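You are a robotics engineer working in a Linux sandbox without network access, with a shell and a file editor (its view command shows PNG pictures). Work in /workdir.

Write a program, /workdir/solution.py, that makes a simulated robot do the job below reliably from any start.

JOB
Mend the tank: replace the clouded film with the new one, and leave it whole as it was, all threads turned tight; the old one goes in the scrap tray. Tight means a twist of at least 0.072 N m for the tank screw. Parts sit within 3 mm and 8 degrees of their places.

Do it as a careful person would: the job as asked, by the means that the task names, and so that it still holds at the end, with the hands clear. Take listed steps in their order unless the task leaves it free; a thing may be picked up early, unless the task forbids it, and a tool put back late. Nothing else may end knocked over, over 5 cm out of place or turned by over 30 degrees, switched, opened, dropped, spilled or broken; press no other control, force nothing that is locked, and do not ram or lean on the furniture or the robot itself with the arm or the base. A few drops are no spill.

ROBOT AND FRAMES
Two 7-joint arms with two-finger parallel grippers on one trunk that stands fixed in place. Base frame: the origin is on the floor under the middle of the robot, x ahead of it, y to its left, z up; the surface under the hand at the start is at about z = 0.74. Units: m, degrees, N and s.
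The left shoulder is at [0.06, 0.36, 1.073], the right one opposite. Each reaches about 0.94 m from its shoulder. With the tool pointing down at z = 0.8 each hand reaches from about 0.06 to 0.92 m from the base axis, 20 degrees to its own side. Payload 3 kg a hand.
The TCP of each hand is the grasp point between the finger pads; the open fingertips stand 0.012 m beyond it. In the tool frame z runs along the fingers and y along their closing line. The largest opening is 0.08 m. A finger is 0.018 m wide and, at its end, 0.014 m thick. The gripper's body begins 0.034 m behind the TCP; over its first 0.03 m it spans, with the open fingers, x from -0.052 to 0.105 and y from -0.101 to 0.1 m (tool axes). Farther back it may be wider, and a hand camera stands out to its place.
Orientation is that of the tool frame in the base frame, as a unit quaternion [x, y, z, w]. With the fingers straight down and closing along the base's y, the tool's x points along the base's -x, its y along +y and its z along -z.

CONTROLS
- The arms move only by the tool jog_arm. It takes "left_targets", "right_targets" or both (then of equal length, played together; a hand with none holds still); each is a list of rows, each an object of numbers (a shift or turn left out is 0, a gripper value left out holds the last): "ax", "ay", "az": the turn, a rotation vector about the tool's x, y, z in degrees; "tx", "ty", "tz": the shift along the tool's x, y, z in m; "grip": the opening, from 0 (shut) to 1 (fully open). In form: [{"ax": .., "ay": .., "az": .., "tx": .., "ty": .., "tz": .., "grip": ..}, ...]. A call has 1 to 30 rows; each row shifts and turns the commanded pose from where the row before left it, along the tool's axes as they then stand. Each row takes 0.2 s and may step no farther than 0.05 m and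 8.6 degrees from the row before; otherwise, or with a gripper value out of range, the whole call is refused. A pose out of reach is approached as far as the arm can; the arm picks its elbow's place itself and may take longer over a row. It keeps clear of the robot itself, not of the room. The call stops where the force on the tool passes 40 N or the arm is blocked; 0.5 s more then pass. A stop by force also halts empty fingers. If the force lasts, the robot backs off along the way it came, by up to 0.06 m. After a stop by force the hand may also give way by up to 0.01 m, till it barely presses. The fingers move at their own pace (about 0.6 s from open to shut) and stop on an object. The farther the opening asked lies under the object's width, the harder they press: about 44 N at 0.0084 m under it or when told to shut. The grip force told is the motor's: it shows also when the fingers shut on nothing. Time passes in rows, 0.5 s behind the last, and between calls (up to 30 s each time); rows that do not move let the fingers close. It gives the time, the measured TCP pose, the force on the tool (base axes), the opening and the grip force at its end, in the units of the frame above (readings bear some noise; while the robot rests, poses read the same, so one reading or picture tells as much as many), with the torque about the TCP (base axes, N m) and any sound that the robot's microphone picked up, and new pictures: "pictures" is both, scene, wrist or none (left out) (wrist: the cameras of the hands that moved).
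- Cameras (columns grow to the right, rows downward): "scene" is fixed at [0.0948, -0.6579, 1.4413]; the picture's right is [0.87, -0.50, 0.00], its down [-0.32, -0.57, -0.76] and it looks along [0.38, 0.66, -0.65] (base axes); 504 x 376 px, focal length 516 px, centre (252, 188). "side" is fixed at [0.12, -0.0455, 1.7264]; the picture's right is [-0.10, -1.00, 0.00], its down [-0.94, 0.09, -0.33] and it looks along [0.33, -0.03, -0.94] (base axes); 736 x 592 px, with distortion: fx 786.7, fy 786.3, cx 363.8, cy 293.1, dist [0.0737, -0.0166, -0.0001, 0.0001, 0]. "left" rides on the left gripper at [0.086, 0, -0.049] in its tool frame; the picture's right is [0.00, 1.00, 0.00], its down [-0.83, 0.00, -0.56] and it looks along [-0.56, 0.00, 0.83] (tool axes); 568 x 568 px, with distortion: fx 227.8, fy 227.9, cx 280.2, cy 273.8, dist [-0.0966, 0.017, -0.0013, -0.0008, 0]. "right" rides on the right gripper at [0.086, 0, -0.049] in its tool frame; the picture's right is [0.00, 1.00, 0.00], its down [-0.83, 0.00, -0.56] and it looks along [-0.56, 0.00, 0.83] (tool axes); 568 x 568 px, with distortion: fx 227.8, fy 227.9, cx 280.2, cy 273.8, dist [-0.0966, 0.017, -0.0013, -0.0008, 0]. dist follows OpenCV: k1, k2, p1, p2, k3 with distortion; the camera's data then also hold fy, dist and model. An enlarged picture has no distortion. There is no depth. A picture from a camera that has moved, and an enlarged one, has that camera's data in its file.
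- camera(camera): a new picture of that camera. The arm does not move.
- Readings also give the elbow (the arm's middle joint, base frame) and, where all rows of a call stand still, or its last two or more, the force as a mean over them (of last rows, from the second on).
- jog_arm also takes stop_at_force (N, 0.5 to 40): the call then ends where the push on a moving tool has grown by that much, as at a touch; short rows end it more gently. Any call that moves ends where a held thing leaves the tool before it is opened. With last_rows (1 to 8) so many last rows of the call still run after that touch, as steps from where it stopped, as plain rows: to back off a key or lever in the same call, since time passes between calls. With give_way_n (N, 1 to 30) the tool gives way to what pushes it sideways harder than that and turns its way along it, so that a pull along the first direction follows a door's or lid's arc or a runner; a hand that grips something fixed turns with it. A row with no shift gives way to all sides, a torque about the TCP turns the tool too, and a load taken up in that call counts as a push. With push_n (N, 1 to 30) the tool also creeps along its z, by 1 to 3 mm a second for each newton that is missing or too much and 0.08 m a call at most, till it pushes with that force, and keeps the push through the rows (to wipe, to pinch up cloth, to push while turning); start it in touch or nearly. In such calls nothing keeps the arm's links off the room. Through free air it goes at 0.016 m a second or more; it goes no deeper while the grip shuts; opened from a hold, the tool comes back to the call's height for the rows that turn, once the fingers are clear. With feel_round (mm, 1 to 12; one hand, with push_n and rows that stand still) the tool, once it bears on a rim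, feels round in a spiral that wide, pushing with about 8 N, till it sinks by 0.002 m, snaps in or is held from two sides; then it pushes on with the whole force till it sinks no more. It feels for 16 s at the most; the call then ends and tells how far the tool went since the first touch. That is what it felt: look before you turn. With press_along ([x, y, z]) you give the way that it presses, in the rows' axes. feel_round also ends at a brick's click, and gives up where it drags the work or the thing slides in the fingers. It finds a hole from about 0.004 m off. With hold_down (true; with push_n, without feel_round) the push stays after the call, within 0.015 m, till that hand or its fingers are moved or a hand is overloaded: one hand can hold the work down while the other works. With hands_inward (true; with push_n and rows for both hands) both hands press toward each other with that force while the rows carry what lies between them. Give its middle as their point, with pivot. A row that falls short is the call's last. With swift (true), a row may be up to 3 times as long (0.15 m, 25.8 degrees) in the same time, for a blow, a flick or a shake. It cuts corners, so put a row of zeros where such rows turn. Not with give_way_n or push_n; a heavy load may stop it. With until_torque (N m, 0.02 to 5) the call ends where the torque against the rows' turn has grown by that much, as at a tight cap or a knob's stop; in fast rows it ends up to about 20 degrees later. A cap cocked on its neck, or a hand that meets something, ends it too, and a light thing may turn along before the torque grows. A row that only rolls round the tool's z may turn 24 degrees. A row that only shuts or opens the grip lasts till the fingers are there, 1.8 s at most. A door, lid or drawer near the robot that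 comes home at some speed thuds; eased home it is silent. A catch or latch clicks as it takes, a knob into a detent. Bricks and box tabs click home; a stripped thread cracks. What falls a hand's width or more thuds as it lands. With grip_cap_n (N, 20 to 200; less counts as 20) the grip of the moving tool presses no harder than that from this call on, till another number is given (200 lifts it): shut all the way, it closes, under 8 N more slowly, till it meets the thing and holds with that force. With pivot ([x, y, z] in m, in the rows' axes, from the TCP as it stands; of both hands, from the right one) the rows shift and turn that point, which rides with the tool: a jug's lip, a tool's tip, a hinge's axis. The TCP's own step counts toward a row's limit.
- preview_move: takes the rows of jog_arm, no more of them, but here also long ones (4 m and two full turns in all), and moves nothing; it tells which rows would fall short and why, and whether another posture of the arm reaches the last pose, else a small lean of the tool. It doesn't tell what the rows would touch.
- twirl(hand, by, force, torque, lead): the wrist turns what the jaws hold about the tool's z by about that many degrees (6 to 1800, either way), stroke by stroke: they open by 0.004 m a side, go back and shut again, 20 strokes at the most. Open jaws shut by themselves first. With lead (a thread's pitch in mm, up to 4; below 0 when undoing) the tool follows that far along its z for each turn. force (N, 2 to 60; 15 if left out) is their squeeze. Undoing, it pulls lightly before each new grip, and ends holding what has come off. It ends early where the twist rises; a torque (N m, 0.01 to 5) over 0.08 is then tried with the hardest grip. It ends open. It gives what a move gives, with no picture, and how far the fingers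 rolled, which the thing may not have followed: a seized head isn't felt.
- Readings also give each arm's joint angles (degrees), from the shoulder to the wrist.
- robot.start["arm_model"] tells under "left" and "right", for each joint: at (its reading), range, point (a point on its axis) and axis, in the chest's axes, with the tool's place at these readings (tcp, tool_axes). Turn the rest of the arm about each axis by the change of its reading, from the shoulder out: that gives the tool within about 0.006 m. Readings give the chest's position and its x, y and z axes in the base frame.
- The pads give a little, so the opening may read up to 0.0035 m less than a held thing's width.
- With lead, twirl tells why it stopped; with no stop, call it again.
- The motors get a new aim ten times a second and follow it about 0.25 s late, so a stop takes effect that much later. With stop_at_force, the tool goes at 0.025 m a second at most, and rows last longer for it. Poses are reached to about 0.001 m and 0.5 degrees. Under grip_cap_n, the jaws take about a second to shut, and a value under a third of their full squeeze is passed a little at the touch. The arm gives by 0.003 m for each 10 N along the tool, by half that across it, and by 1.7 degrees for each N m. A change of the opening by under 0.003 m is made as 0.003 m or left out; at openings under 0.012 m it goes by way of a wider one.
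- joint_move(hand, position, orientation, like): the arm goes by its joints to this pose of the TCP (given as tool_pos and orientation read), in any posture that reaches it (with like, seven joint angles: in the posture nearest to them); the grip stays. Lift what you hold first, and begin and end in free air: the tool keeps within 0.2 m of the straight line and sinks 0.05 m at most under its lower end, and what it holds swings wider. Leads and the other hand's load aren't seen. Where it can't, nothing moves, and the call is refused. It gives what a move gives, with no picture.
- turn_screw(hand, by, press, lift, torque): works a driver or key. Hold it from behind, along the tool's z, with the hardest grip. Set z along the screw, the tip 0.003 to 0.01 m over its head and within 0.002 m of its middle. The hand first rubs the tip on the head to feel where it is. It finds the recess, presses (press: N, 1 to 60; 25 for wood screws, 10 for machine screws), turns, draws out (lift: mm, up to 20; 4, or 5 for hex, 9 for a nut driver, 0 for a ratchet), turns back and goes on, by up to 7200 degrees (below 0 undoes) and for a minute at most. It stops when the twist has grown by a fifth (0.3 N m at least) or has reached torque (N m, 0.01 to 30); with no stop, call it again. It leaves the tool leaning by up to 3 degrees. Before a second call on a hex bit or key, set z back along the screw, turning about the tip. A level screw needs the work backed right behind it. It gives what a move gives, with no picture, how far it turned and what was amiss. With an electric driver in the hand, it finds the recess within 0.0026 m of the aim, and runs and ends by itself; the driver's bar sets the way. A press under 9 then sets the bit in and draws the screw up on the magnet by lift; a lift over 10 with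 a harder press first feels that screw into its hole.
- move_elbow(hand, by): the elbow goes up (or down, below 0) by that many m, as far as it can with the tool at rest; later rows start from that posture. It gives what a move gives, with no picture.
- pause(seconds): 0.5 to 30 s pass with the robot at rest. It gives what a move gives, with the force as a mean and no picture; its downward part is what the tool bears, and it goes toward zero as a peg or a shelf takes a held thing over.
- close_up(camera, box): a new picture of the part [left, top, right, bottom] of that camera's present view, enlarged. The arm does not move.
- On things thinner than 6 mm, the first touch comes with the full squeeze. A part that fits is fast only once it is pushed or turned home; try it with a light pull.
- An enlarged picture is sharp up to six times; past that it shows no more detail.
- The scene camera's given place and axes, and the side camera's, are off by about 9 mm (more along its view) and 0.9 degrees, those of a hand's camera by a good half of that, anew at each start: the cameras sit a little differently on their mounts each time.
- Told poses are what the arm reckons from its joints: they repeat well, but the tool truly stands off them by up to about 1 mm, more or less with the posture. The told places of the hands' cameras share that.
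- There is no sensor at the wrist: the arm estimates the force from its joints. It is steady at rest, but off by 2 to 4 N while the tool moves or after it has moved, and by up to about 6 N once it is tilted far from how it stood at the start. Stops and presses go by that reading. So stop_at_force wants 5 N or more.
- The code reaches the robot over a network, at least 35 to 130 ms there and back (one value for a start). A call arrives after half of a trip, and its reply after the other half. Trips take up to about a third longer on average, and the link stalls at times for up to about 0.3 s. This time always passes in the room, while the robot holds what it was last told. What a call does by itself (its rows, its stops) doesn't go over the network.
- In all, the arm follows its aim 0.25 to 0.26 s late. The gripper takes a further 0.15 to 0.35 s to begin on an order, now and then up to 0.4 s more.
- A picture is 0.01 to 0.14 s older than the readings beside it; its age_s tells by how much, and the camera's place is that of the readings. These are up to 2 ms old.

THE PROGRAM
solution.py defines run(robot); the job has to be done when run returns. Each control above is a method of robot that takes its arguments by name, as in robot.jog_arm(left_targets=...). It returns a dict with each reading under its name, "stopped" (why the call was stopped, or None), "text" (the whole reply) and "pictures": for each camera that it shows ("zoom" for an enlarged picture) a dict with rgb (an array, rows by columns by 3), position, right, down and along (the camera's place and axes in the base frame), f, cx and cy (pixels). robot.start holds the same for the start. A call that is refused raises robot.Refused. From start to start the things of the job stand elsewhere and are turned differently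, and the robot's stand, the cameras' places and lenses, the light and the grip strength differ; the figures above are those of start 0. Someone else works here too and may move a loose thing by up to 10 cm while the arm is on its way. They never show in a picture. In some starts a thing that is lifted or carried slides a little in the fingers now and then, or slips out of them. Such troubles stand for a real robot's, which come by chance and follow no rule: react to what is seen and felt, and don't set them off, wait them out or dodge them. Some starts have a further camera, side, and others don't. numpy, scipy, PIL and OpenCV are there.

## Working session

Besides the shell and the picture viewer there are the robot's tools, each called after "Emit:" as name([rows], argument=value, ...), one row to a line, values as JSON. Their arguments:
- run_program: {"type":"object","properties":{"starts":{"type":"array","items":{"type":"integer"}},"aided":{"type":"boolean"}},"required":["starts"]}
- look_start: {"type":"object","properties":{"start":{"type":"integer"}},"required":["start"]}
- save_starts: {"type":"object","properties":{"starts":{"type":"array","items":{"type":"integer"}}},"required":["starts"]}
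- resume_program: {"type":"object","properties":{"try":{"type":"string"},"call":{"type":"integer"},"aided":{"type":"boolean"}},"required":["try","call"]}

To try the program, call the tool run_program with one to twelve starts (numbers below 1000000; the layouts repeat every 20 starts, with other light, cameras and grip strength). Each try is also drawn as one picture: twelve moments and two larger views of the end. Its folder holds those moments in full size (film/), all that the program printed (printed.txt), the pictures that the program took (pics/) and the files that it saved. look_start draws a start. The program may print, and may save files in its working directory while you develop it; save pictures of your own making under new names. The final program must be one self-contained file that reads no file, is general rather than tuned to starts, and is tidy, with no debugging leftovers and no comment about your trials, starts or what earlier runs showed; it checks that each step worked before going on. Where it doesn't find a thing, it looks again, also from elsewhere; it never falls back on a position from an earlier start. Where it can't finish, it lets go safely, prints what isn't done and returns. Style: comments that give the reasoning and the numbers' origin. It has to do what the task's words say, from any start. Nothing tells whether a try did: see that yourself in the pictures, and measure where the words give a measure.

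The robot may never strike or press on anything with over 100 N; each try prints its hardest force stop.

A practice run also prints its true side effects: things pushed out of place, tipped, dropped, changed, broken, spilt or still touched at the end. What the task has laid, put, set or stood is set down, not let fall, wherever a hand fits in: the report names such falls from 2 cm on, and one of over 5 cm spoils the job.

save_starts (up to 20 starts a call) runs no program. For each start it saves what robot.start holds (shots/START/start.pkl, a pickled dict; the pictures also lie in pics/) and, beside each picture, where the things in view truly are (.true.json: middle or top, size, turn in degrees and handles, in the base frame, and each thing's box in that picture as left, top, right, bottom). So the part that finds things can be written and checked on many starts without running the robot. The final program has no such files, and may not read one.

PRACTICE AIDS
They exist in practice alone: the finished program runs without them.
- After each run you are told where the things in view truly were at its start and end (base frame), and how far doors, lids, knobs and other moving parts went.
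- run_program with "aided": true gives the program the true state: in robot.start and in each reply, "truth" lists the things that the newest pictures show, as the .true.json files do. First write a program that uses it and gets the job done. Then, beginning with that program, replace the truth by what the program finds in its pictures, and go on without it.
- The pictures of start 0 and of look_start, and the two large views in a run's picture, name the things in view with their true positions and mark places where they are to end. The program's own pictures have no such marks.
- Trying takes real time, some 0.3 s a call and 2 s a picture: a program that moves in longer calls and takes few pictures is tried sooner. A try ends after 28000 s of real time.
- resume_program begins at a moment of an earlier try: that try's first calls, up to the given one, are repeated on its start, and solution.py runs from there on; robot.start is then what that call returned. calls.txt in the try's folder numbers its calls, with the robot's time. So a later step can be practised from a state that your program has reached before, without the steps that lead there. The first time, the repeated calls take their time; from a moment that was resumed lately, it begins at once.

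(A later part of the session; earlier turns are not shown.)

```bash
cd /workdir; cat dev/p1_geom.py dev/dbg.py dev/p2_fit.py
```

```text
from itertools import combinations

import cv2
import numpy as np
from scipy.ndimage import gaussian_filter1d
from scipy.optimize import least_squares
from scipy.spatial.transform import Rotation

MM = 0.001

# ---------------------------------------------------------------------------
# Sizes.  Parts were measured in close-ups; the hand's come from its data sheet.
# A part's frame has its origin in the middle of its top face, x along its long
# side and z up.  Poses are 4 x 4 matrices in the base frame.
# ---------------------------------------------------------------------------
TABLE_Z = 0.74
BOARD_Z = TABLE_Z + 9 * MM
HALF_L, HALF_W = 88 * MM, 56 * MM        # body, film frame and ring share this outline
BODY_H, FILM_H, RING_H = 26 * MM, 3 * MM, 8 * MM
BODY_TOP = BOARD_Z + BODY_H
WINDOW = (70 * MM, 38 * MM)
SCREW_XY = [(50 * MM, 47 * MM), (-50 * MM, -47 * MM), (50 * MM, -47 * MM), (-50 * MM, 47 * MM)]  # crosswise
PIN_XY = [(79 * MM, 0.0), (-79 * MM, 0.0)]
HOLE_R, PIN_H = 3.1 * MM, 14 * MM     # pins and screws are 5 mm thick, which leaves 0.6 mm of play
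HEAD_D, HEAD_H, PITCH = 8.5 * MM, 4 * MM, 0.8 * MM
SCREW_TIP = 17.3 * MM                    # from the middle of a screw's head to its tip
THREAD = 3.4 * MM                        # a screw rises this far before it comes free
TAB_X, TAB_HALF_W, TAB_T, TAB_TOP = 104 * MM, 13 * MM, 4 * MM, 12.7 * MM
TRAY_HALF, TRAY_H, TRAY_FLOOR = (117.5 * MM, 75 * MM), 22 * MM, 4 * MM
STRIP_HALF, STRIP_H, SOCKET_R = (63 * MM, 12 * MM), 10 * MM, 2.85 * MM     # the strip that holds loose screws
SOCKET_XY = [(x * MM, 0.0) for x in (51, 17, -17, -51)]
TIP = 12 * MM                            # the fingertips stand this far beyond the TCP
HEAD_IN_HAND = TIP - 4 * MM              # a carried screw's head lies wholly on the pads
DOWN = np.diag([-1.0, 1.0, -1.0])        # fingers down, closing along the base's y


def pose(p=(0, 0, 0), R=None):
    M = np.eye(4)
    M[:3, 3] = p
    if R is not None:
        M[:3, :3] = R
    return M


def rot(axis, degrees):
    return Rotation.from_euler(axis, degrees, degrees=True).as_matrix()


def nudge(v):
    """The pose of a shift v[:3] (m) and a rotation vector v[3:] (rad)."""
    return pose(v[:3], Rotation.from_rotvec(v[3:]).as_matrix())


def raised(M, dz):
    return pose((0, 0, dz)) @ M


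def upright(p, yaw=0.0):
    """The hand's pose with the fingers straight down, turned by `yaw` about the vertical."""
    return pose(p, rot('z', yaw) @ DOWN)


def carry(M, points):
    return np.asarray(points, float) @ M[:3, :3].T + M[:3, 3]


def inv(M):
    return np.linalg.inv(M)


def heading(M):
    """Where the x axis points, in degrees about the vertical."""
    return np.degrees(np.arctan2(M[1, 0], M[0, 0]))


def tilt(M):
    return np.degrees(np.arccos(np.clip(abs(M[2, 2]), 0, 1)))


def level(M):
    return pose(M[:3, 3], rot('z', heading(M)))


def wrap(degrees, period=360):
    return (degrees + period / 2) % period - period / 2


def angle_between(A, B):
    return np.degrees(Rotation.from_matrix(A[:3, :3].T @ B[:3, :3]).magnitude())


def corners(half_x=HALF_L, half_y=HALF_W, z=0.0):
    return np.array([[half_x, half_y, z], [-half_x, half_y, z], [-half_x, -half_y, z], [half_x, -half_y, z]])


def gap(A, B):
    """How far the corners of a frame-shaped part move between two poses."""
    return np.linalg.norm(carry(A, corners()) - carry(B, corners()), axis=1).max()


HALF_TURN = pose(R=rot('z', 180))        # every part looks and fits the same after it


def facing(M, like):
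    """M or M after half a turn, whichever is nearer to `like`."""
    return M if M[:3, 0] @ like[:3, 0] >= 0 else M @ HALF_TURN


# The hand camera in the tool frame, as the data sheet gives it (columns: right, down, along).
CAMERA = pose((0.086, 0, -0.049), np.array([[0, -0.828, -0.5607], [1, 0, 0], [0, -0.5607, 0.828]]))
CAMERA[:3, :3] = Rotation.from_matrix(CAMERA[:3, :3]).as_matrix()


import pickle, builtins
np.set_printoptions(precision=2, suppress=True, linewidth=250)
_LOG = open('log.txt', 'w'); _N = {'pic': 0, 'call': 0, 't': 0.0, 'truth': None}
def dbg(*a):
    _LOG.write('[%d %.0f] ' % (_N['call'], _N['t']) + ' '.join(str(x) for x in a) + '\n'); _LOG.flush()
def vec(M): return np.r_[M[:3, 3] * 1000, Rotation.from_matrix(M[:3, :3]).as_rotvec(degrees=True)]
def dbg_move(h, rows, options):
    r = h.reply; P = h.pose
    err = np.r_[(P[:3, 3] - h.aim[:3, 3]) * 1000, Rotation.from_matrix(P[:3, :3] @ h.aim[:3, :3].T).as_rotvec(degrees=True)]
    ex = {k: v for k, v in r.items() if not k.startswith(('left', 'right', 'chest')) and k not in ('text', 'pictures', 'truth', 'time_s') and v is not None}
    dbg('  ', h.side[0], len(rows), options or '', 'at', P[:3, 3] * 1000, 'yaw %.0f' % h.yaw(P), 'err', err, 'F', h.reading('wrist_force'), 'M', h.reading('moment'), 'open %.1f/%.0f' % (h.opening * 1000, h.reading('grasp_force')), 'J7', h.reading('joint angles')[6], str(ex)[:200] if ex else '')
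def dbg_pic(h, reply):
    _N['pic'] += 1
    tr = reply.get('truth')
    if tr is not None:
        tr = tr['things'] if isinstance(tr, dict) else tr
        L = [(t['name'][:7], t['centre'], t['yaw'], t['tilt']) for t in tr if 'centre' in t and t['name'] in ('film', 'clouded film', 'blue clamp ring', 'tank screw', 'resin tank body')]
        L = [x for x in L if x not in (_N['truth'] or [])]; _N['truth'] = [(t['name'][:7], t['centre'], t['yaw'], t['tilt']) for t in tr if 'tilt' in t and 'centre' in t]
        if L: dbg('      truth', str(L).replace(' ', '').replace("'", ''))
def dbg_fit(view, part, M, found, share):
    model = part.edges; model.name = part.name.replace(' ', '_')
    dbg('    fit', model.name, 'share %.2f' % share, 'pose', found[:3, 3] * 1000, 'head %.2f tilt %.2f' % (heading(found), tilt(found)), 'moved', vec(inv(M) @ found), dbg_paint(view, found))
    im = np.ascontiguousarray(view.rgb[:, :, ::-1].astype(np.uint8))
    rows = np.array(model.rows); P = carry(found, rows[:, :3])
    sight = carry(inv(found), view.eye[:3, 3]) - rows[:, :3]
    f1, f2 = (sight * rows[:, 6:9]).sum(1) > 0, (sight * rows[:, 9:12]).sum(1) > 0
    use = ((f1 != f2) if model.hue else (f1 | f2)) & view.shows(P)
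    for u in view.project(P[use]): cv2.circle(im, tuple(int(n) for n in np.round(u * 16)), 12, (0, 255, 255), -1, cv2.LINE_AA, 4)
    cv2.imwrite('fit_%03d_%s.jpg' % (_N['call'], model.name), im)
    _FITS.append(dict(index=_N['pic'] - 1, call=_N['call'], model=model.name, M=M, found=found, share=share, mount=view.mount, opening=view.opening)); pickle.dump(_FITS, open('fits.pkl', 'wb'))
_FITS = []
class Counted:
    def __init__(s, robot): s._r = robot
    def __getattr__(s, k):
        f = getattr(s._r, k)
        if k in ('start', 'Refused'): return f
        def g(**kw):
            out = f(**kw); _N['call'] += 1; _N['t'] = out.get('time_s', _N['t']); return out
        return g
def print(*a):
    dbg('PRINT', *a); builtins.print(*a)


def save(job, tag='state'):
    d = {k: v for k, v in vars(job).items() if k not in ('left', 'right', 'robot')}
    pickle.dump(dict(d, mounts=(job.left.mount, job.right.mount), aims=(job.left.aim, job.right.aim), call=_N['call']), open(tag + '.pkl', 'wb'))



def dbg_paint(view, M):
    P = carry(M, [(x * MM, y * MM, 0) for x in range(-70, 71, 10) for y in (-47, 47) if abs(x) != 50] + [(x * MM, y * MM, 0) for x in (-79, 79) for y in range(-45, 46, 10) if abs(y) > 10])
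    P = P[view.shows(P)]
    if not len(P): return ''
    c = view.colours(view.project(P)[None])[0]
    return 'paint v %.0f pic %.0f blue %.2f' % (np.median(c.max(-1)), np.median(view.rgb.max(-1)), np.median(blueness(c)))


def screw_overlay(v, head, axis):
    im = np.ascontiguousarray(v.rgb[:, :, ::-1].astype(np.uint8))
    depth, radius, angle, rim, end, weight = SCREW_OUTLINE.T
    sight = unit(v.eye[:3, 3] - head); side = unit(np.cross(axis, sight)); front = np.cross(side, axis)
    pts = head + np.column_stack([depth, radius * np.cos(angle), radius * np.sin(angle)]) @ np.stack([axis, front, side])
    shown = ((end == 0) | (end * (axis @ sight) < -0.1)) & (weight > 0)
    for u in v.project(pts[shown]): cv2.circle(im, tuple(int(n) for n in np.round(u * 16)), 14, (0, 255, 255), -1, cv2.LINE_AA, 4)
    return im
def dbg_screw(view, head, axis, score, held=None):
    dbg('    SCREW score %.2f' % score, 'head', head * 1000, 'axis', axis, '' if held is None else 'held %s' % vec(held))
    cv2.imwrite('fit_%03d_screw.jpg' % _N['call'], screw_overlay(view, head, axis))

# ---------------------------------------------------------------------------
# Pictures, and fitting a part's edges to them
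# ---------------------------------------------------------------------------
class View:
    """A picture from a hand camera; `mount` corrects the camera's told pose."""

    def __init__(self, picture, mount=None, opening=0.08):
        self.rgb = np.asarray(picture['rgb'], np.float32)
        axes = np.column_stack([picture[k] for k in ('right', 'down', 'along')])
        self.told = pose(picture['position'], Rotation.from_matrix(axes).as_matrix())
        self.tool = self.told @ inv(CAMERA)
        self.mount = np.eye(4) if mount is None else mount
        self.opening = opening
        self.focal = np.array([picture['f'], picture.get('fy', picture['f'])], float)
        self.centre = np.array([picture['cx'], picture['cy']], float)
        self.dist = picture.get('dist')

    @property
    def eye(self):
        return self.told @ self.mount

    def project(self, points):
        q = carry(inv(self.eye), points)
        x, y = (q[..., i] / np.maximum(q[..., 2], 1e-3) for i in (0, 1))
        if self.dist is not None:
            k1, k2, p1, p2, k3 = self.dist
            r2 = np.minimum(x * x + y * y, 4.0)
            g = 1 + r2 * (k1 + r2 * (k2 + r2 * k3))
            x, y = (x * g + 2 * p1 * x * y + p2 * (r2 + 2 * x * x),
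                    y * g + p1 * (r2 + 2 * y * y) + 2 * p2 * x * y)
        return np.stack([x, y], -1) * self.focal + self.centre

    def shows(self, points, margin=3):
        """Which points lie in the picture and are not hidden by the hand itself."""
        u = self.project(points)
        size = np.array(self.rgb.shape[1::-1])
        seen = ((u > margin) & (u < size - 1 - margin)).all(-1)
        eye = carry(inv(self.tool), self.eye[:3, 3])
        ray = carry(inv(self.tool), points) - eye
        seen &= ray[..., 2] > -0.35 * ray[..., 0]          # the gripper's body hides flatter rays
        ray = np.where(np.abs(ray) < 1e-9, 1e-9, ray)
        for side in (-1, 1):                               # each finger as two boxes: pad and shank
            for z0, z1, y0, y1 in ((-0.012, TIP + MM, -MM, 0.016), (-0.04, -0.008, 0.002, 0.03)):
                a = (np.array([-0.011, side * (self.opening / 2 + y0), z0]) - eye) / ray
                b = (np.array([0.011, side * (self.opening / 2 + y1), z1]) - eye) / ray
                enter, leave = np.minimum(a, b).max(-1), np.maximum(a, b).min(-1)
                seen &= (enter > leave) | (enter > 1)
        return seen

    def colours(self, pixels):
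        u = np.asarray(pixels, np.float32)
        return cv2.remap(self.rgb, u[..., 0], u[..., 1], cv2.INTER_LINEAR, borderMode=cv2.BORDER_REPLICATE)


def blueness(rgb):
    """Logarithms of channel ratios hardly change between light and shade."""
    r, g, b = np.moveaxis(np.log(rgb + 8), -1, 0)
    return np.minimum(b - r, 2.5 * (b - g))


def greenness(rgb):
    r, g, b = np.moveaxis(np.log(rgb + 8), -1, 0)
    return np.minimum(g - r, g - b)


def redness(rgb):
    r, g, b = np.moveaxis(np.log(rgb + 8), -1, 0)
    return r - g - np.maximum(g - b, 0)


def orangeness(rgb):
    r, g, b = np.moveaxis(np.log(rgb + 8), -1, 0)
    return np.minimum(r - g, 2 * (g - b))


def darkness(rgb):
    return -np.log(rgb.max(-1) + 8)


class Edges:
    """Points along a part's edges, each with its direction and the normals of its two faces.

    With a `hue`, only the outline counts, and only where that hue lies on its inner side."""

    def __init__(self, name, hue=None):
        self.name, self.hue = name, hue
        self.rows = []

    def line(self, a, b, face1, face2, weight=1.0, keep=None):
        a, b = np.array(a, float), np.array(b, float)
        length = np.linalg.norm(b - a)
        count = max(2, int(length / (2.5 * MM)))
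        for s in np.linspace(1.5 * MM, length - 1.5 * MM, count) / length:
            p = a + s * (b - a)
            if keep is None or keep(p):
                self.rows.append([*p, *(b - a) / length, *face1, *face2, weight])

    def rectangle(self, half, z, up=1, inward=False, keep=None):
        c = corners(*half, z)
        for i, out in enumerate(([0, 1, 0], [-1, 0, 0], [0, -1, 0], [1, 0, 0])):
            self.line(c[i], c[(i + 1) % 4], (0, 0, up), np.array(out) * (-1 if inward else 1), keep=keep)

    def circle(self, xy, radius, z, inward=False, weight=1.0):
        for a in np.linspace(0, 2 * np.pi, 12, endpoint=False):
            out = np.array([np.cos(a), np.sin(a), 0])
            self.rows.append([*(np.array([*xy, z]) + radius * out), -out[1], out[0], 0,
                              0, 0, 1, *(-out if inward else out), weight])


def ring_outline():
    """The blue ring against its background: safe from far off, but a millimetre rough."""
    model = Edges('ring', blueness)
    for z, up in ((0, 1), (1 * MM - RING_H, -1)):          # the shaded foot of its sides shows no blue
        model.rectangle((HALF_L, HALF_W), z, up)
        model.rectangle(WINDOW, z, up, inward=True)
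    return model


def frame_edges():
    """The top face of the ring or the body.  Its edges are crisp even in the hand's shadow."""
    model = Edges('frame')
    bevel = 0.15 * MM
    model.rectangle((HALF_L - bevel, HALF_W - bevel), 0)
    model.rectangle(np.add(WINDOW, bevel), 0, inward=True)
    return model


def tray_outline():
    model = Edges('tray', redness)

    def straight(p):
        return (np.abs(p[:2]) < np.subtract(TRAY_HALF, 15 * MM)).any()
    for z, up in ((0, 1), (-TRAY_H, -1)):
        model.rectangle(TRAY_HALF, z, up, keep=straight)
    return model


def strip_edges():
    model = Edges('strip')
    model.rectangle(STRIP_HALF, 0)
    for xy in SOCKET_XY:                                   # screws may hide these
        model.circle(xy, SOCKET_R, 0, inward=True, weight=0.5)
    return model


def film_edges():
    model = Edges('film')

    def beside_tab(p):
        return abs(p[1]) > TAB_HALF_W + 4 * MM
    model.rectangle((HALF_L, HALF_W), 0, keep=beside_tab)
    model.rectangle(WINDOW, 0, inward=True)
    for xy in SCREW_XY + PIN_XY:
        model.circle(xy, HOLE_R, 0, inward=True)
    for end in (-1, 1):                                    # the top of each tab
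        for out in (-1, 1):
            x = end * TAB_X + out * TAB_T / 2
            model.line((x, -TAB_HALF_W, TAB_TOP), (x, TAB_HALF_W, TAB_TOP), (0, 0, 1), (out, 0, 0))
            model.line((end * (HALF_L + 2 * MM), out * TAB_HALF_W, 0), (end * (TAB_X - 2 * MM), out * TAB_HALF_W, 0),
                       (0, 0, 1), (0, out, 0))
    return model


def edge_profiles(view, model, M, reach):
    """Edge strength across each visible model point, out to `reach` (m) on both sides.

    Returns the strengths, their spacing in pixels, how each point's offset changes with
    a nudge of the pose, the points' weights and their pixels per metre."""
    rows = np.array(model.rows)
    local, along, face1, face2, weight = rows[:, :3], rows[:, 3:6], rows[:, 6:9], rows[:, 9:12], rows[:, 12]
    sight = carry(inv(M), view.eye[:3, 3]) - local
    front1, front2 = (sight * face1).sum(1) > 0, (sight * face2).sum(1) > 0
    use = (front1 != front2) if model.hue else (front1 | front2)
    use &= view.shows(carry(M, local))
    if use.sum() < 25:
        return None
    local, along, outward, weight = local[use], along[use], (face1 + face2)[use], weight[use]
    u = view.project(carry(M, local))
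    step = 1e-5

    def slope(shift):
        return (view.project(carry(M, local + step * shift)) - u) / step
    tangent = slope(along)
    scale = np.linalg.norm(tangent, axis=1)
    tangent /= scale[:, None]
    normal = tangent[:, ::-1] * [1, -1]
    normal *= np.sign((slope(outward) * normal).sum(1) + 1e-12)[:, None]
    moves = list(np.eye(3)) + [np.cross(axis, local) for axis in np.eye(3)]
    jacobian = np.column_stack([(slope(m) * normal).sum(1) for m in moves])
    spacing = np.maximum(0.5, reach * scale / 40)
    offsets = np.arange(-48, 49)[None, :, None] * spacing[:, None, None]
    line = u[:, None] + offsets * normal[:, None]
    rgb = np.mean([view.colours(line + (k * 0.4 * MM * scale[:, None] * tangent)[:, None]) for k in range(-2, 3)], 0)
    # The square root evens out the contrast in light and shade; colour counts double,
    # since a grey frame can be as bright as the wood under it.
    root = np.sqrt(rgb + 4)
    grey = root.mean(-1, keepdims=True)
    strength = np.linalg.norm(gaussian_filter1d(grey + 2 * (root - grey), 1.8, axis=1, order=1), axis=-1)
    if model.hue:
        hue = gaussian_filter1d(model.hue(rgb), 1.5, axis=1)
        strength *= np.clip((np.roll(hue, 5, 1) - np.roll(hue, -5, 1)) / 0.25, 0, 1)
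    strength = strength[:, 8:-8]
    strength /= strength.max(1, keepdims=True) * 0.5 + strength + 0.06
    return strength, spacing, jacobian, weight, scale


def peaks_of(strength, spacing):
    """The four strongest edges of each profile: offsets in pixels, and strengths."""
    left, mid, right = strength[:, :-2], strength[:, 1:-1], strength[:, 2:]
    height = np.where((mid > left) & (mid >= right) & (mid > 0.2), mid, 0)
    best = np.argsort(-height, 1)[:, :4]
    left, mid, right, height = (np.take_along_axis(a, best, 1) for a in (left, mid, right, height))
    place = best + 1 - strength.shape[1] // 2 + np.clip(0.5 * (right - left) / (2 * mid - left - right + 1e-9), -1, 1)
    return place * spacing[:, None], height


def fit_edges(view, model, M, reach, prior):
    """The pose near M that best lays the model's edges on edges in the picture.

    `prior` says how far off M may be, along and about its axes (m, rad).
    Returns the pose and the share of the visible points that lie on an edge."""
    random = np.random.default_rng(0)
    share = 0.0
    for search in (reach, max(reach / 3, 1.5 * MM), 1.2 * MM):
        profiles = edge_profiles(view, model, M, search)
        if profiles is None:
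            return M, 0.0
        strength, spacing, jacobian, weight, scale = profiles
        place, height = peaks_of(strength, spacing)
        J = jacobian * prior
        width = np.maximum(np.maximum(0.8, spacing * 1.2), 0.2 * MM * scale)

        def match(steps, widen):
            miss = (place[None] - (steps @ J.T)[:, :, None]) / (widen * width[None, :, None])
            return height[None] * np.exp(-0.5 * miss ** 2)

        def merit(steps, widen):
            return match(steps, widen).max(2) @ weight - 0.5 * (steps ** 2).sum(1)

        def polish(step):
            for widen in (2.5, 2, 1.5, 1.5, 1, 1, 1):
                m = match(step[None], widen)[0]
                target = np.take_along_axis(place, m.argmax(1)[:, None], 1)[:, 0]
                w = m.max(1) * weight / width ** 2
                step = np.linalg.solve(J.T @ (J * w[:, None]) + np.eye(6), J.T @ (w * target))
            return step
        # Shadows and the faces' lower edges run beside the true ones, so poses are first
        # drawn from random picks of edge points, and only the best few are polished.
        steps = np.zeros((1, 6))
        if search > 1.2 * MM:
            pick = random.integers(len(J), size=(1500, 7))
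            which = (height[pick] ** 2 * random.random((1500, 7, 4)) ** 2).argmax(2)
            A = J[pick] * (height[pick, which] > 0)[..., None] / width[pick][..., None]
            b = place[pick, which] / width[pick]
            At = A.transpose(0, 2, 1)
            drawn = np.linalg.solve(At @ A + np.eye(6), At @ b[..., None])[..., 0]
            steps = np.vstack([steps, drawn[np.argsort(-merit(drawn, 2))[:12]]])
        steps = np.array([polish(s) for s in steps])
        step = steps[merit(steps, 1).argmax()]
        share = float(np.average(match(step[None], 1)[0].max(1) > 0.2, weights=weight))
        M = M @ nudge(step * prior)
    return M, share


def solve_mount(views, ring_poses):
    """The camera's true mount and the ring's pose, from fits made in several hand poses.

    Each fit gives the ring as seen from the camera; the right mount makes them all agree."""
    seen = [inv(v.eye) @ M for v, M in zip(views, ring_poses)]

    def misses(x):
        mount, ring = nudge(x[:6]), ring_poses[0] @ nudge(x[6:])
        apart = [carry(v.told @ mount @ s, corners()) - carry(ring, corners()) for v, s in zip(views, seen)]
        # The mount is off by about 6 mm and 0.5 degrees, told poses by some 0.3 mm, and the
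        # ring lies about as high as the table makes it.
        return np.r_[np.ravel(apart) / (0.3 * MM), x[:3] / (6 * MM), x[3:6] / np.radians(0.7),
                     (ring[2, 3] - BODY_TOP - FILM_H - RING_H) / (4 * MM)]
    result = least_squares(misses, np.zeros(12), x_scale=0.01, loss='soft_l1', f_scale=2.0)
    spread = np.sqrt(np.mean(result.fun[:-7] ** 2)) * 0.3 * MM
    return nudge(result.x[:6]), ring_poses[0] @ nudge(result.x[6:]), spread
```

```bash
cd /workdir; cat dev/p3_find.py dev/p3b_screw.py dev/p4_hand.py
```

```text
# ---------------------------------------------------------------------------
# Finding the parts by their colour, roughly, anywhere in a picture
# ---------------------------------------------------------------------------
CELL = 3 * MM


def plan(view, z, centre=(0.5, 0.0), half=(0.4, 0.65)):
    """The picture laid out on the level plane at height z: points, colours, and which are seen."""
    x, y = (c + np.arange(-h, h, CELL) for c, h in zip(centre, half))
    points = np.stack(np.meshgrid(x, y, [z], indexing='ij'), -1)[:, :, 0]
    return points, view.colours(view.project(points)), view.shows(points)


def find_shape(view, hue, ramp, z, half, window=None):
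    """Level poses of a coloured rectangle or frame: the best match, if there is a fair one.

    `ramp` runs from surely another colour to surely this one.  The colour must fill the
    shape and end at its edge, which rules out the leaflet's smaller drawings."""
    points, rgb, seen = plan(view, z)
    mask = (np.interp(hue(rgb), ramp, (0, 1)) * seen).astype(np.float32)
    band = 15 * MM
    size = int(np.hypot(half[0] + band, half[1] + band) / CELL) + 1
    grid = np.stack(np.mgrid[-size:size + 1, -size:size + 1], -1) * CELL
    best, found = 0.25, []
    for turn in range(0, 180, 3):
        local = np.abs(grid @ rot('z', turn)[:2, :2])
        shape = (local < half).all(-1)
        if window:
            shape &= (local > window).any(-1)
        around = (local < np.add(half, band)).all(-1) & ~shape
        kernel = (shape / shape.sum() - around / around.sum()).astype(np.float32)
        score = cv2.filter2D(mask, -1, kernel, borderType=cv2.BORDER_CONSTANT)
        at = np.unravel_index(score.argmax(), score.shape)
        if score[at] > best:
            best, found = score[at], [pose(points[at], rot('z', turn))]
    return found


def find_tabs(view, hue, thresholds, z):
    """Level poses of a film, from pairs of coloured spots as far apart as its tabs; likeliest first."""
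    points, rgb, seen = plan(view, z + TAB_TOP / 2)
    value = hue(rgb)
    spots = []
    for threshold in thresholds:           # one tab may lie in the light and one in the shade
        count, labels, stats, _ = cv2.connectedComponentsWithStats(((value > threshold) & seen).astype(np.uint8))
        for label in range(1, count):
            # A tab covers 26 x 18 mm; seen at a slant, its upright hides part of that or adds to it.
            area = stats[label, cv2.CC_STAT_AREA] * CELL ** 2
            if 120 * MM ** 2 < area < 1300 * MM ** 2 and stats[label, 2:4].max() * CELL < 55 * MM:
                spot = labels == label
                middle = points[spot].mean(0)
                if all(np.linalg.norm(middle - other) > 15 * MM for other, _ in spots):
                    spots.append((middle, area * (np.median(value[spot]) - thresholds[0] + 0.05)))
    pairs = []
    for (a, mass_a), (b, mass_b) in combinations(spots, 2):
        miss = abs(np.linalg.norm(a - b) - 2 * (TAB_X - 4 * MM))
        if miss < 30 * MM:
            M = pose((*(a + b)[:2] / 2, z), rot('z', np.degrees(np.arctan2(*(a - b)[1::-1]))))
            pairs.append((min(mass_a, mass_b) / (miss + 15 * MM), M))
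    return [M for _, M in sorted(pairs, key=lambda p: -p[0])][:3]


def find_strip(view):
    """The level pose of the screw strip, from four dark spots in a row with none between them."""
    points, rgb, seen = plan(view, BOARD_Z + STRIP_H, view.tool[:2, 3], (0.2, 0.2))
    spots = cv2.morphologyEx(darkness(rgb), cv2.MORPH_TOPHAT, np.ones((7, 7))) * seen      # under 21 mm wide
    near_spot = cv2.dilate(spots, np.ones((3, 3)))
    between = np.mean([SOCKET_XY[1:], SOCKET_XY[:-1]], 0)
    best, found = 0.25, []
    for turn in range(0, 180, 3):
        def sample(image, places):
            return [np.roll(image, -np.round(rot('z', turn)[:2, :2] @ xy / CELL).astype(int), (0, 1)) for xy in places]
        score = np.min(sample(near_spot, SOCKET_XY), 0) - np.max(sample(spots, between), 0)
        at = np.unravel_index(score.argmax(), score.shape)
        if score[at] > best:
            best, found = score[at], [pose(points[at], rot('z', turn))]
    return found


class Part:
    """How to recognise a part, and how to hold it.

    `spot` gives rough poses from a picture; `grips` are poses of the hand in the part's
    frame, which close on `width` and come down with the fingers `gape` apart."""

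    def __init__(self, name, spot, edges, outline=None, grips=(), width=0.0, gape=0.0, thickness=FILM_H):
        self.name, self.spot, self.edges, self.outline = name, spot, edges, outline
        self.grips, self.width, self.gape, self.thickness = grips, width, gape, thickness
        self.points = np.array(edges.rows)[:, :3]

    def fit(self, view, M, off, resting=False):
        """The part's pose and the share of its edges found, if M is at most `off` (m) wrong.

        A part that has been `resting` since it was seen at M can only have slid."""
        shift, turn = 0.6 * off, np.radians(0.4 * off / MM)            # a turn that moves its ends about as much
        slack = np.array([shift, shift, shift, turn, turn, turn])
        if resting:
            slack[2:5] = 0.1 * MM, 0.002, 0.002
        elif not self.grips:                                           # what is never lifted lies level
            slack[3:5] = 0.002
        if self.outline and off > 5 * MM:
            M, _ = fit_edges(view, self.outline, M, off, slack)
            off, slack = 3 * MM, np.minimum(slack, [2 * MM] * 3 + [0.02] * 3)
        return fit_edges(view, self.edges, M, off, slack)


# The colour limits lie between the parts' hues and those of the wood and the cloth around them.
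BODY = Part('tank body', lambda view: find_shape(view, darkness, (-4.8, -4.3), BODY_TOP, (HALF_L, HALF_W), WINDOW),
            frame_edges())
TRAY = Part('scrap tray', lambda view: find_shape(view, redness, (0.25, 0.45), BOARD_Z + TRAY_H, TRAY_HALF),
            tray_outline())
STRIP = Part('screw strip', find_strip, strip_edges())
# The ring is held across the middle of a long side, the fingertips 2.5 mm over its foot.
RING = Part('clamp ring', lambda view: find_shape(view, blueness, (-0.15, 0.25), BODY_TOP, (HALF_L, HALF_W), WINDOW),
            frame_edges(), ring_outline(), [upright((0, 47 * MM, TIP - 5.5 * MM), 180)], 18 * MM, 30 * MM, RING_H)
# The tray is only 14 mm longer than a film, so the old one is held by the sides of a tab.
OLD_FILM = Part('clouded film', lambda view: find_tabs(view, orangeness, (0.3, 0.37, 0.44, 0.51), BODY_TOP - 10 * MM),
                film_edges(), None, [upright((-99.5 * MM, 0, TIP - 2.5 * MM), 180)], 2 * TAB_HALF_W, 40 * MM)
# The new one is held by a tab's faces, which sets it square to the hand.  With a gape
# of 12 mm, the inner finger stays 2.5 mm clear of the pin.
NEW_FILM = Part('new film', lambda view: find_tabs(view, greenness, (0.03, 0.1, 0.2), BODY_TOP - 15 * MM),
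                film_edges(), None, [upright((TAB_X, 0, TIP + 1.5 * MM), yaw) for yaw in (-90, 90)], TAB_T, 12 * MM)




# ---------------------------------------------------------------------------
# Seeing a screw.  Its frame has the origin in the middle of the head, and z toward the tip.
# ---------------------------------------------------------------------------
def screw_outline():
    """Points of a screw's outline: depth along its axis, radius, angle from the side that faces
    the camera, whether on a rim, which end has to face the camera (1 head, -1 tip), and weight."""
    rows = []
    for degrees in range(-172, 180, 15):
        angle, away = np.radians(degrees), abs(degrees)
        rows.append((-2 * MM, 3.62 * MM, angle, 1, away > 90, 1))              # the head's top
        rows.append((-2 * MM, 2.82 * MM, angle, 1, 1, 1))                      # its recess
        rows.append((SCREW_TIP, 1.55 * MM, angle, 1, -(away > 60), 0.7))       # the stub at the tip
        if away < 135:
            rows.append((2.35 * MM, 4.2 * MM, angle, 1, -(away > 90), 0.7))    # the head's foot
        if 35 < away < 90:
            rows.append((15.9 * MM, 2.47 * MM, angle, 1, 0, 1))                # the thread's end
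    for angle in (-np.pi / 2, np.pi / 2):
        rows += [(d * MM, 4.2 * MM, angle, 0, 0, 0.7) for d in (-1, 0, 1, 1.7)]
        rows += [(d * MM, 2.47 * MM, angle, 0, 0, 1) for d in np.arange(5, 15.6, 0.75)]
        rows += [(d * MM, 2.47 * MM, angle, 0, 0, -1) for d in np.arange(18, 21.1, 0.75)]      # no edge goes on here
    return np.array(rows, float)


SCREW_OUTLINE = screw_outline()


def unit(v):
    return v / np.linalg.norm(v, axis=-1, keepdims=True)


def edge_tensor(rgb, blur):
    """A picture's squared colour gradients: xx, xy and yy."""
    root = np.sqrt(rgb + 4)
    grey = root.mean(-1, keepdims=True)
    image = cv2.GaussianBlur(grey + 2 * (root - grey), (0, 0), blur)
    gy, gx = np.multiply(np.gradient(image, axis=(0, 1)), blur, dtype=np.float32)
    return np.dstack([(gx * gx).sum(-1), (gx * gy).sum(-1), (gy * gy).sum(-1)])


def edge_along(tensor, tx, ty):
    """From -0.2 where no edge runs along the direction, to 0.8 where a strong one does."""
    xx, xy, yy = np.moveaxis(tensor, -1, 0)
    across = np.maximum(xx * ty * ty - 2 * xy * tx * ty + yy * tx * tx, 0)
    edge = np.maximum(np.sqrt(across) - np.sqrt(np.maximum(xx + yy - across, 0)), 0)
    return edge / (edge + 0.35) - 0.2


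def screw_scores(view, tensor, heads, axes):
    """How well screws at these places and with these axes match the picture's edges."""
    depth, radius, angle, rim, end, weight = SCREW_OUTLINE.T
    sight = unit(view.eye[:3, 3] - heads)
    side = unit(np.cross(axes, sight))
    frame = np.stack([axes, np.cross(side, axes), side], 1)
    points = heads[:, None] + np.column_stack([depth, radius * np.cos(angle), radius * np.sin(angle)]) @ frame
    along = np.column_stack([1 - rim, -rim * np.sin(angle), rim * np.cos(angle)]) @ frame
    u = view.project(points)
    tangent = np.moveaxis(unit(view.project(points + 0.1 * MM * along) - u + 1e-9), -1, 0)
    edge = edge_along(cv2.remap(tensor, u.astype(np.float32), None, cv2.INTER_LINEAR), *tangent)
    shown = (end == 0) | (end * (axes * sight).sum(1)[:, None] < -0.1)
    return (edge * shown) @ weight / 100


def fit_screw(view, heads, axes, slack):
    """The screw that best matches a close-up, from many guesses: its head, axis and score.

    Every round tries random changes and drops the worse half of the guesses.  The distance
    from the camera shows only in the screw's size; `slack` (m) is how far off it may be."""
    random = np.random.default_rng(0)
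    eye = view.eye[:3, 3]
    distance = np.linalg.norm(heads.mean(0) - eye)
    sight = unit(heads.mean(0) - eye)
    for stride, tries in ((1, 1), (1, 6), (1, 12), (0.8, 25), (0.6, 50), (0.45, 100), (0.3, 150), (0.2, 150), (0.1, 150)):
        tensor = edge_tensor(view.rgb, view.focal[0] / distance * (0.08 + 0.25 * stride) * MM)
        noise = stride * random.normal(size=(len(heads), tries, 7))
        noise[:, 0] = 0
        heads = (heads[:, None] + 0.35 * MM * noise[..., :3] + slack * noise[..., 6:] * sight).reshape(-1, 3)
        axes = unit(axes[:, None] + np.radians(3) * noise[..., 3:6]).reshape(-1, 3)
        scores = screw_scores(view, tensor, heads, axes)
        merit = (scores - 0.004 * ((np.linalg.norm(heads - eye, axis=1) - distance) / slack) ** 2).reshape(-1, tries)
        best = merit.argmax(1) + tries * np.arange(len(merit))
        best = best[np.argsort(-merit.max(1))[:max(len(merit) // 2, 4)]]
        heads, axes, score = heads[best], axes[best], scores[best[0]]
    return heads[0], axes[0], score


def held_screw(view):
    """The pose in the hand of a screw held by its head, which can swing about the closing line; or None."""
    x, swing = (a.ravel() for a in np.meshgrid(np.arange(-6, 6.1, 0.75) * MM, np.radians(np.arange(-100, 101, 8))))
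    heads = carry(view.tool, np.column_stack([x, 0 * x, 0 * x + HEAD_IN_HAND]))
    axes = np.column_stack([np.sin(swing), 0 * x, np.cos(swing)]) @ view.tool[:3, :3].T
    head, axis, score = fit_screw(view, heads, axes, 1.5 * MM)
    x, y, z = axis @ view.tool[:3, :3]
    held = pose(carry(inv(view.tool), head), Rotation.from_euler('xy', (-np.arcsin(y), np.arctan2(x, z))).as_matrix())
    dbg_screw(view, head, axis, score, held)  #DBG
    return held if score > 0.25 else None                  # true fits score 0.35 to 0.65
# ---------------------------------------------------------------------------
# A hand: moving, gripping and looking
# ---------------------------------------------------------------------------
GOOD_FIT = 0.65                          # true fits find 0.75 to 1 of the edges, false ones under 0.55


class Trouble(Exception):
    """A step could not be finished."""


class Hand:
    """Rows add up on the commanded pose, which the robot doesn't tell: `aim` keeps track of it."""

    def __init__(self, robot, side):
        self.robot, self.side = robot, side
        self.inward = -1 if side == 'left' else 1      # the sign of y toward the other hand
        self.lens = robot.start['pictures'].get(side)  # the last whole picture, for its lens data
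        self.mount = np.eye(4)
        self.reply = robot.start
        self.aim = self.pose

    def reading(self, name):
        return np.array(self.reply[f'{self.side}_{name}'], float)

    @property
    def pose(self):
        return pose(self.reading('tool_pos'), Rotation.from_quat(self.reading('orientation')).as_matrix())

    @property
    def opening(self):
        return float(self.reading('opening'))

    def yaw(self, M):
        """The hand's turn about the vertical, counted the way round that the wrist can go.

        The last joint's range is centred on a turn of about 70 degrees toward the other hand."""
        return 70 * self.inward + wrap(heading(pose(R=M[:3, :3] @ DOWN)) - 70 * self.inward)

    def line(self, start, end, step=0.04, turn=8.0, pivot=(0, 0, 0)):
        """Poses from start to end, at most `step` m and `turn` degrees apart.

        The point `pivot` of the tool frame goes straight."""
        yaws = self.yaw(start), self.yaw(end)
        leans = [rot('z', -y) @ M[:3, :3] for y, M in zip(yaws, (start, end))]
        swing = Rotation.from_matrix(leans[0].T @ leans[1]).as_rotvec()
        origin, shift = carry(start, pivot), carry(end, pivot) - carry(start, pivot)
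        degrees = abs(yaws[1] - yaws[0]) + np.degrees(np.linalg.norm(swing))
        length = np.linalg.norm(shift) + np.radians(degrees) * np.linalg.norm(pivot)
        count = int(max(length / step, degrees / turn) + 0.999) or 1
        turns = [rot('z', yaws[0] + s * (yaws[1] - yaws[0])) @ leans[0] @ Rotation.from_rotvec(s * swing).as_matrix()
                 for s in np.arange(1, count + 1) / count]
        return [pose(origin + (i + 1) / count * shift - R @ pivot, R) for i, R in enumerate(turns)]

    def rows(self, steps):
        """Rows for a list of steps: poses to pass through, and openings (m) to wait for."""
        rows, last = [], self.aim
        for step in steps:
            if np.ndim(step):
                change = inv(last) @ step
                numbers = [*change[:3, 3], *Rotation.from_matrix(change[:3, :3]).as_rotvec(degrees=True)]
                rows.append({k: round(float(n), 7) for k, n in zip(('tx', 'ty', 'tz', 'ax', 'ay', 'az'), numbers)
                             if abs(n) > 1e-7})
                last = step
            else:
                rows.append({'grip': step / 0.08})
        return rows, last

    def run(self, steps, **options):
        """Play the steps.  Returns whether they ran to their end."""
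        for first in range(0, len(steps), 30):
            rows, last = self.rows(steps[first:first + 30])
            self.reply = self.robot.jog_arm(**{f'{self.side}_targets': rows}, **options)
            self.aim = last
            dbg_move(self, rows, options)  #DBG
            if self.reply['stopped'] or self.off_aim(12 * MM, 4):
                self.aim = self.pose
                return False
        return True

    def off_aim(self, distance, degrees):
        return (np.linalg.norm(self.pose[:3, 3] - self.aim[:3, 3]) > distance
                or angle_between(self.pose, self.aim) > degrees)

    def go(self, *poses, step=0.04, pivot=(0, 0, 0), **options):
        """Move along straight lines through the poses.  Returns whether the hand got there."""
        ends = [self.aim, *poses]
        return self.run([M for a, b in zip(ends, ends[1:]) for M in self.line(a, b, step, pivot=pivot)],
                        **options)

    def fly(self, *poses, **options):
        """A move through free air.  There the hand is where it is told to be, within the joints'
        friction of about 0.5 mm, so each arrival refines the reckoning of the commanded pose."""
        arrived = self.go(*poses, **options)
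        if arrived and self.off_aim(1.5 * MM, 0.7):
            self.aim = self.pose
            arrived = self.go(poses[-1], **options)
        change = inv(self.aim) @ self.pose
        self.aim = self.aim @ nudge(0.3 * np.r_[change[:3, 3], Rotation.from_matrix(change[:3, :3]).as_rotvec()])
        return arrived

    def travel(self, end, height):
        """Up to `height`, across, and down to the end pose."""
        way = [raised(M, max(0.0, height - M[2, 3])) for M in (self.aim, end)]
        if not self.fly(*way, end):
            raise Trouble(f'the {self.side} hand could not get to {np.round(end[:3, 3], 2)}')

    def reach(self, G):
        """Go down gently to a grip.  A touch within 2 mm of it is only the fingertips meeting the bottom."""
        return self.go(G, step=4 * MM, stop_at_force=8) or np.linalg.norm(self.pose[:3, 3] - G[:3, 3]) < 2 * MM

    def grip(self, opening):
        self.run([opening])
        return self.opening

    @staticmethod
    def holds(width, opening):
        """Whether shut fingers have a thing of that width; the pads give by about 0.7 mm."""
        return abs(opening - width + 0.7 * MM) < 2 * MM

    def let_go(self, gape):
        """Lower what the fingers may still hold until it rests, open them and rise."""
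        if self.reading('grasp_force') > 10 and self.opening > 2 * MM:
            self.go(raised(self.aim, BOARD_Z + TIP - self.aim[2, 3]), step=3 * MM, stop_at_force=7)
        self.grip(gape)
        self.fly(raised(self.aim, 40 * MM))

    def rest(self, y):
        """Out of the other hand's way, 0.4 m to this hand's side of the work at y."""
        self.travel(upright((0.38, y - 0.4 * self.inward, 1.05)), 0.95)

    def view(self, points=None):
        """A picture from the hand's camera, enlarged to the given points as far as it shows them."""
        self.reply = self.robot.pause(seconds=0.5)     # the picture may be older than the reading
        if points is not None and self.lens:
            whole = View(self.lens, self.mount)
            whole.told = self.pose @ CAMERA
            size = whole.rgb.shape[0] - 1
            u = np.clip(whole.project(points), 0, size)
            half = max(np.ptp(u, axis=0).max() / 2 + 25, 48)       # sharp up to six times
            if half < 0.4 * size:
                middle = np.clip((u.min(0) + u.max(0)) / 2, half, size - half)
                box = [int(n) for n in (*(middle - half), *(middle + half))]
                reply = self.robot.close_up(camera=self.side, box=box)
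                dbg_pic(self, reply)  #DBG
                return View(reply['pictures']['zoom'], self.mount, self.opening)
        reply = self.robot.camera(camera=self.side)
        dbg_pic(self, reply)  #DBG
        self.lens = reply['pictures'][self.side]
        return View(self.lens, self.mount, self.opening)

    def see(self, part, M, off=5 * MM, resting=False):
        """The pose of a part that should be within `off` of M, or None if it isn't seen there."""
        view = self.view(carry(M, part.points))
        found, share = part.fit(view, M, off, resting)
        dbg_fit(view, part, M, found, share)  #DBG
        return found if share > GOOD_FIT else None
```

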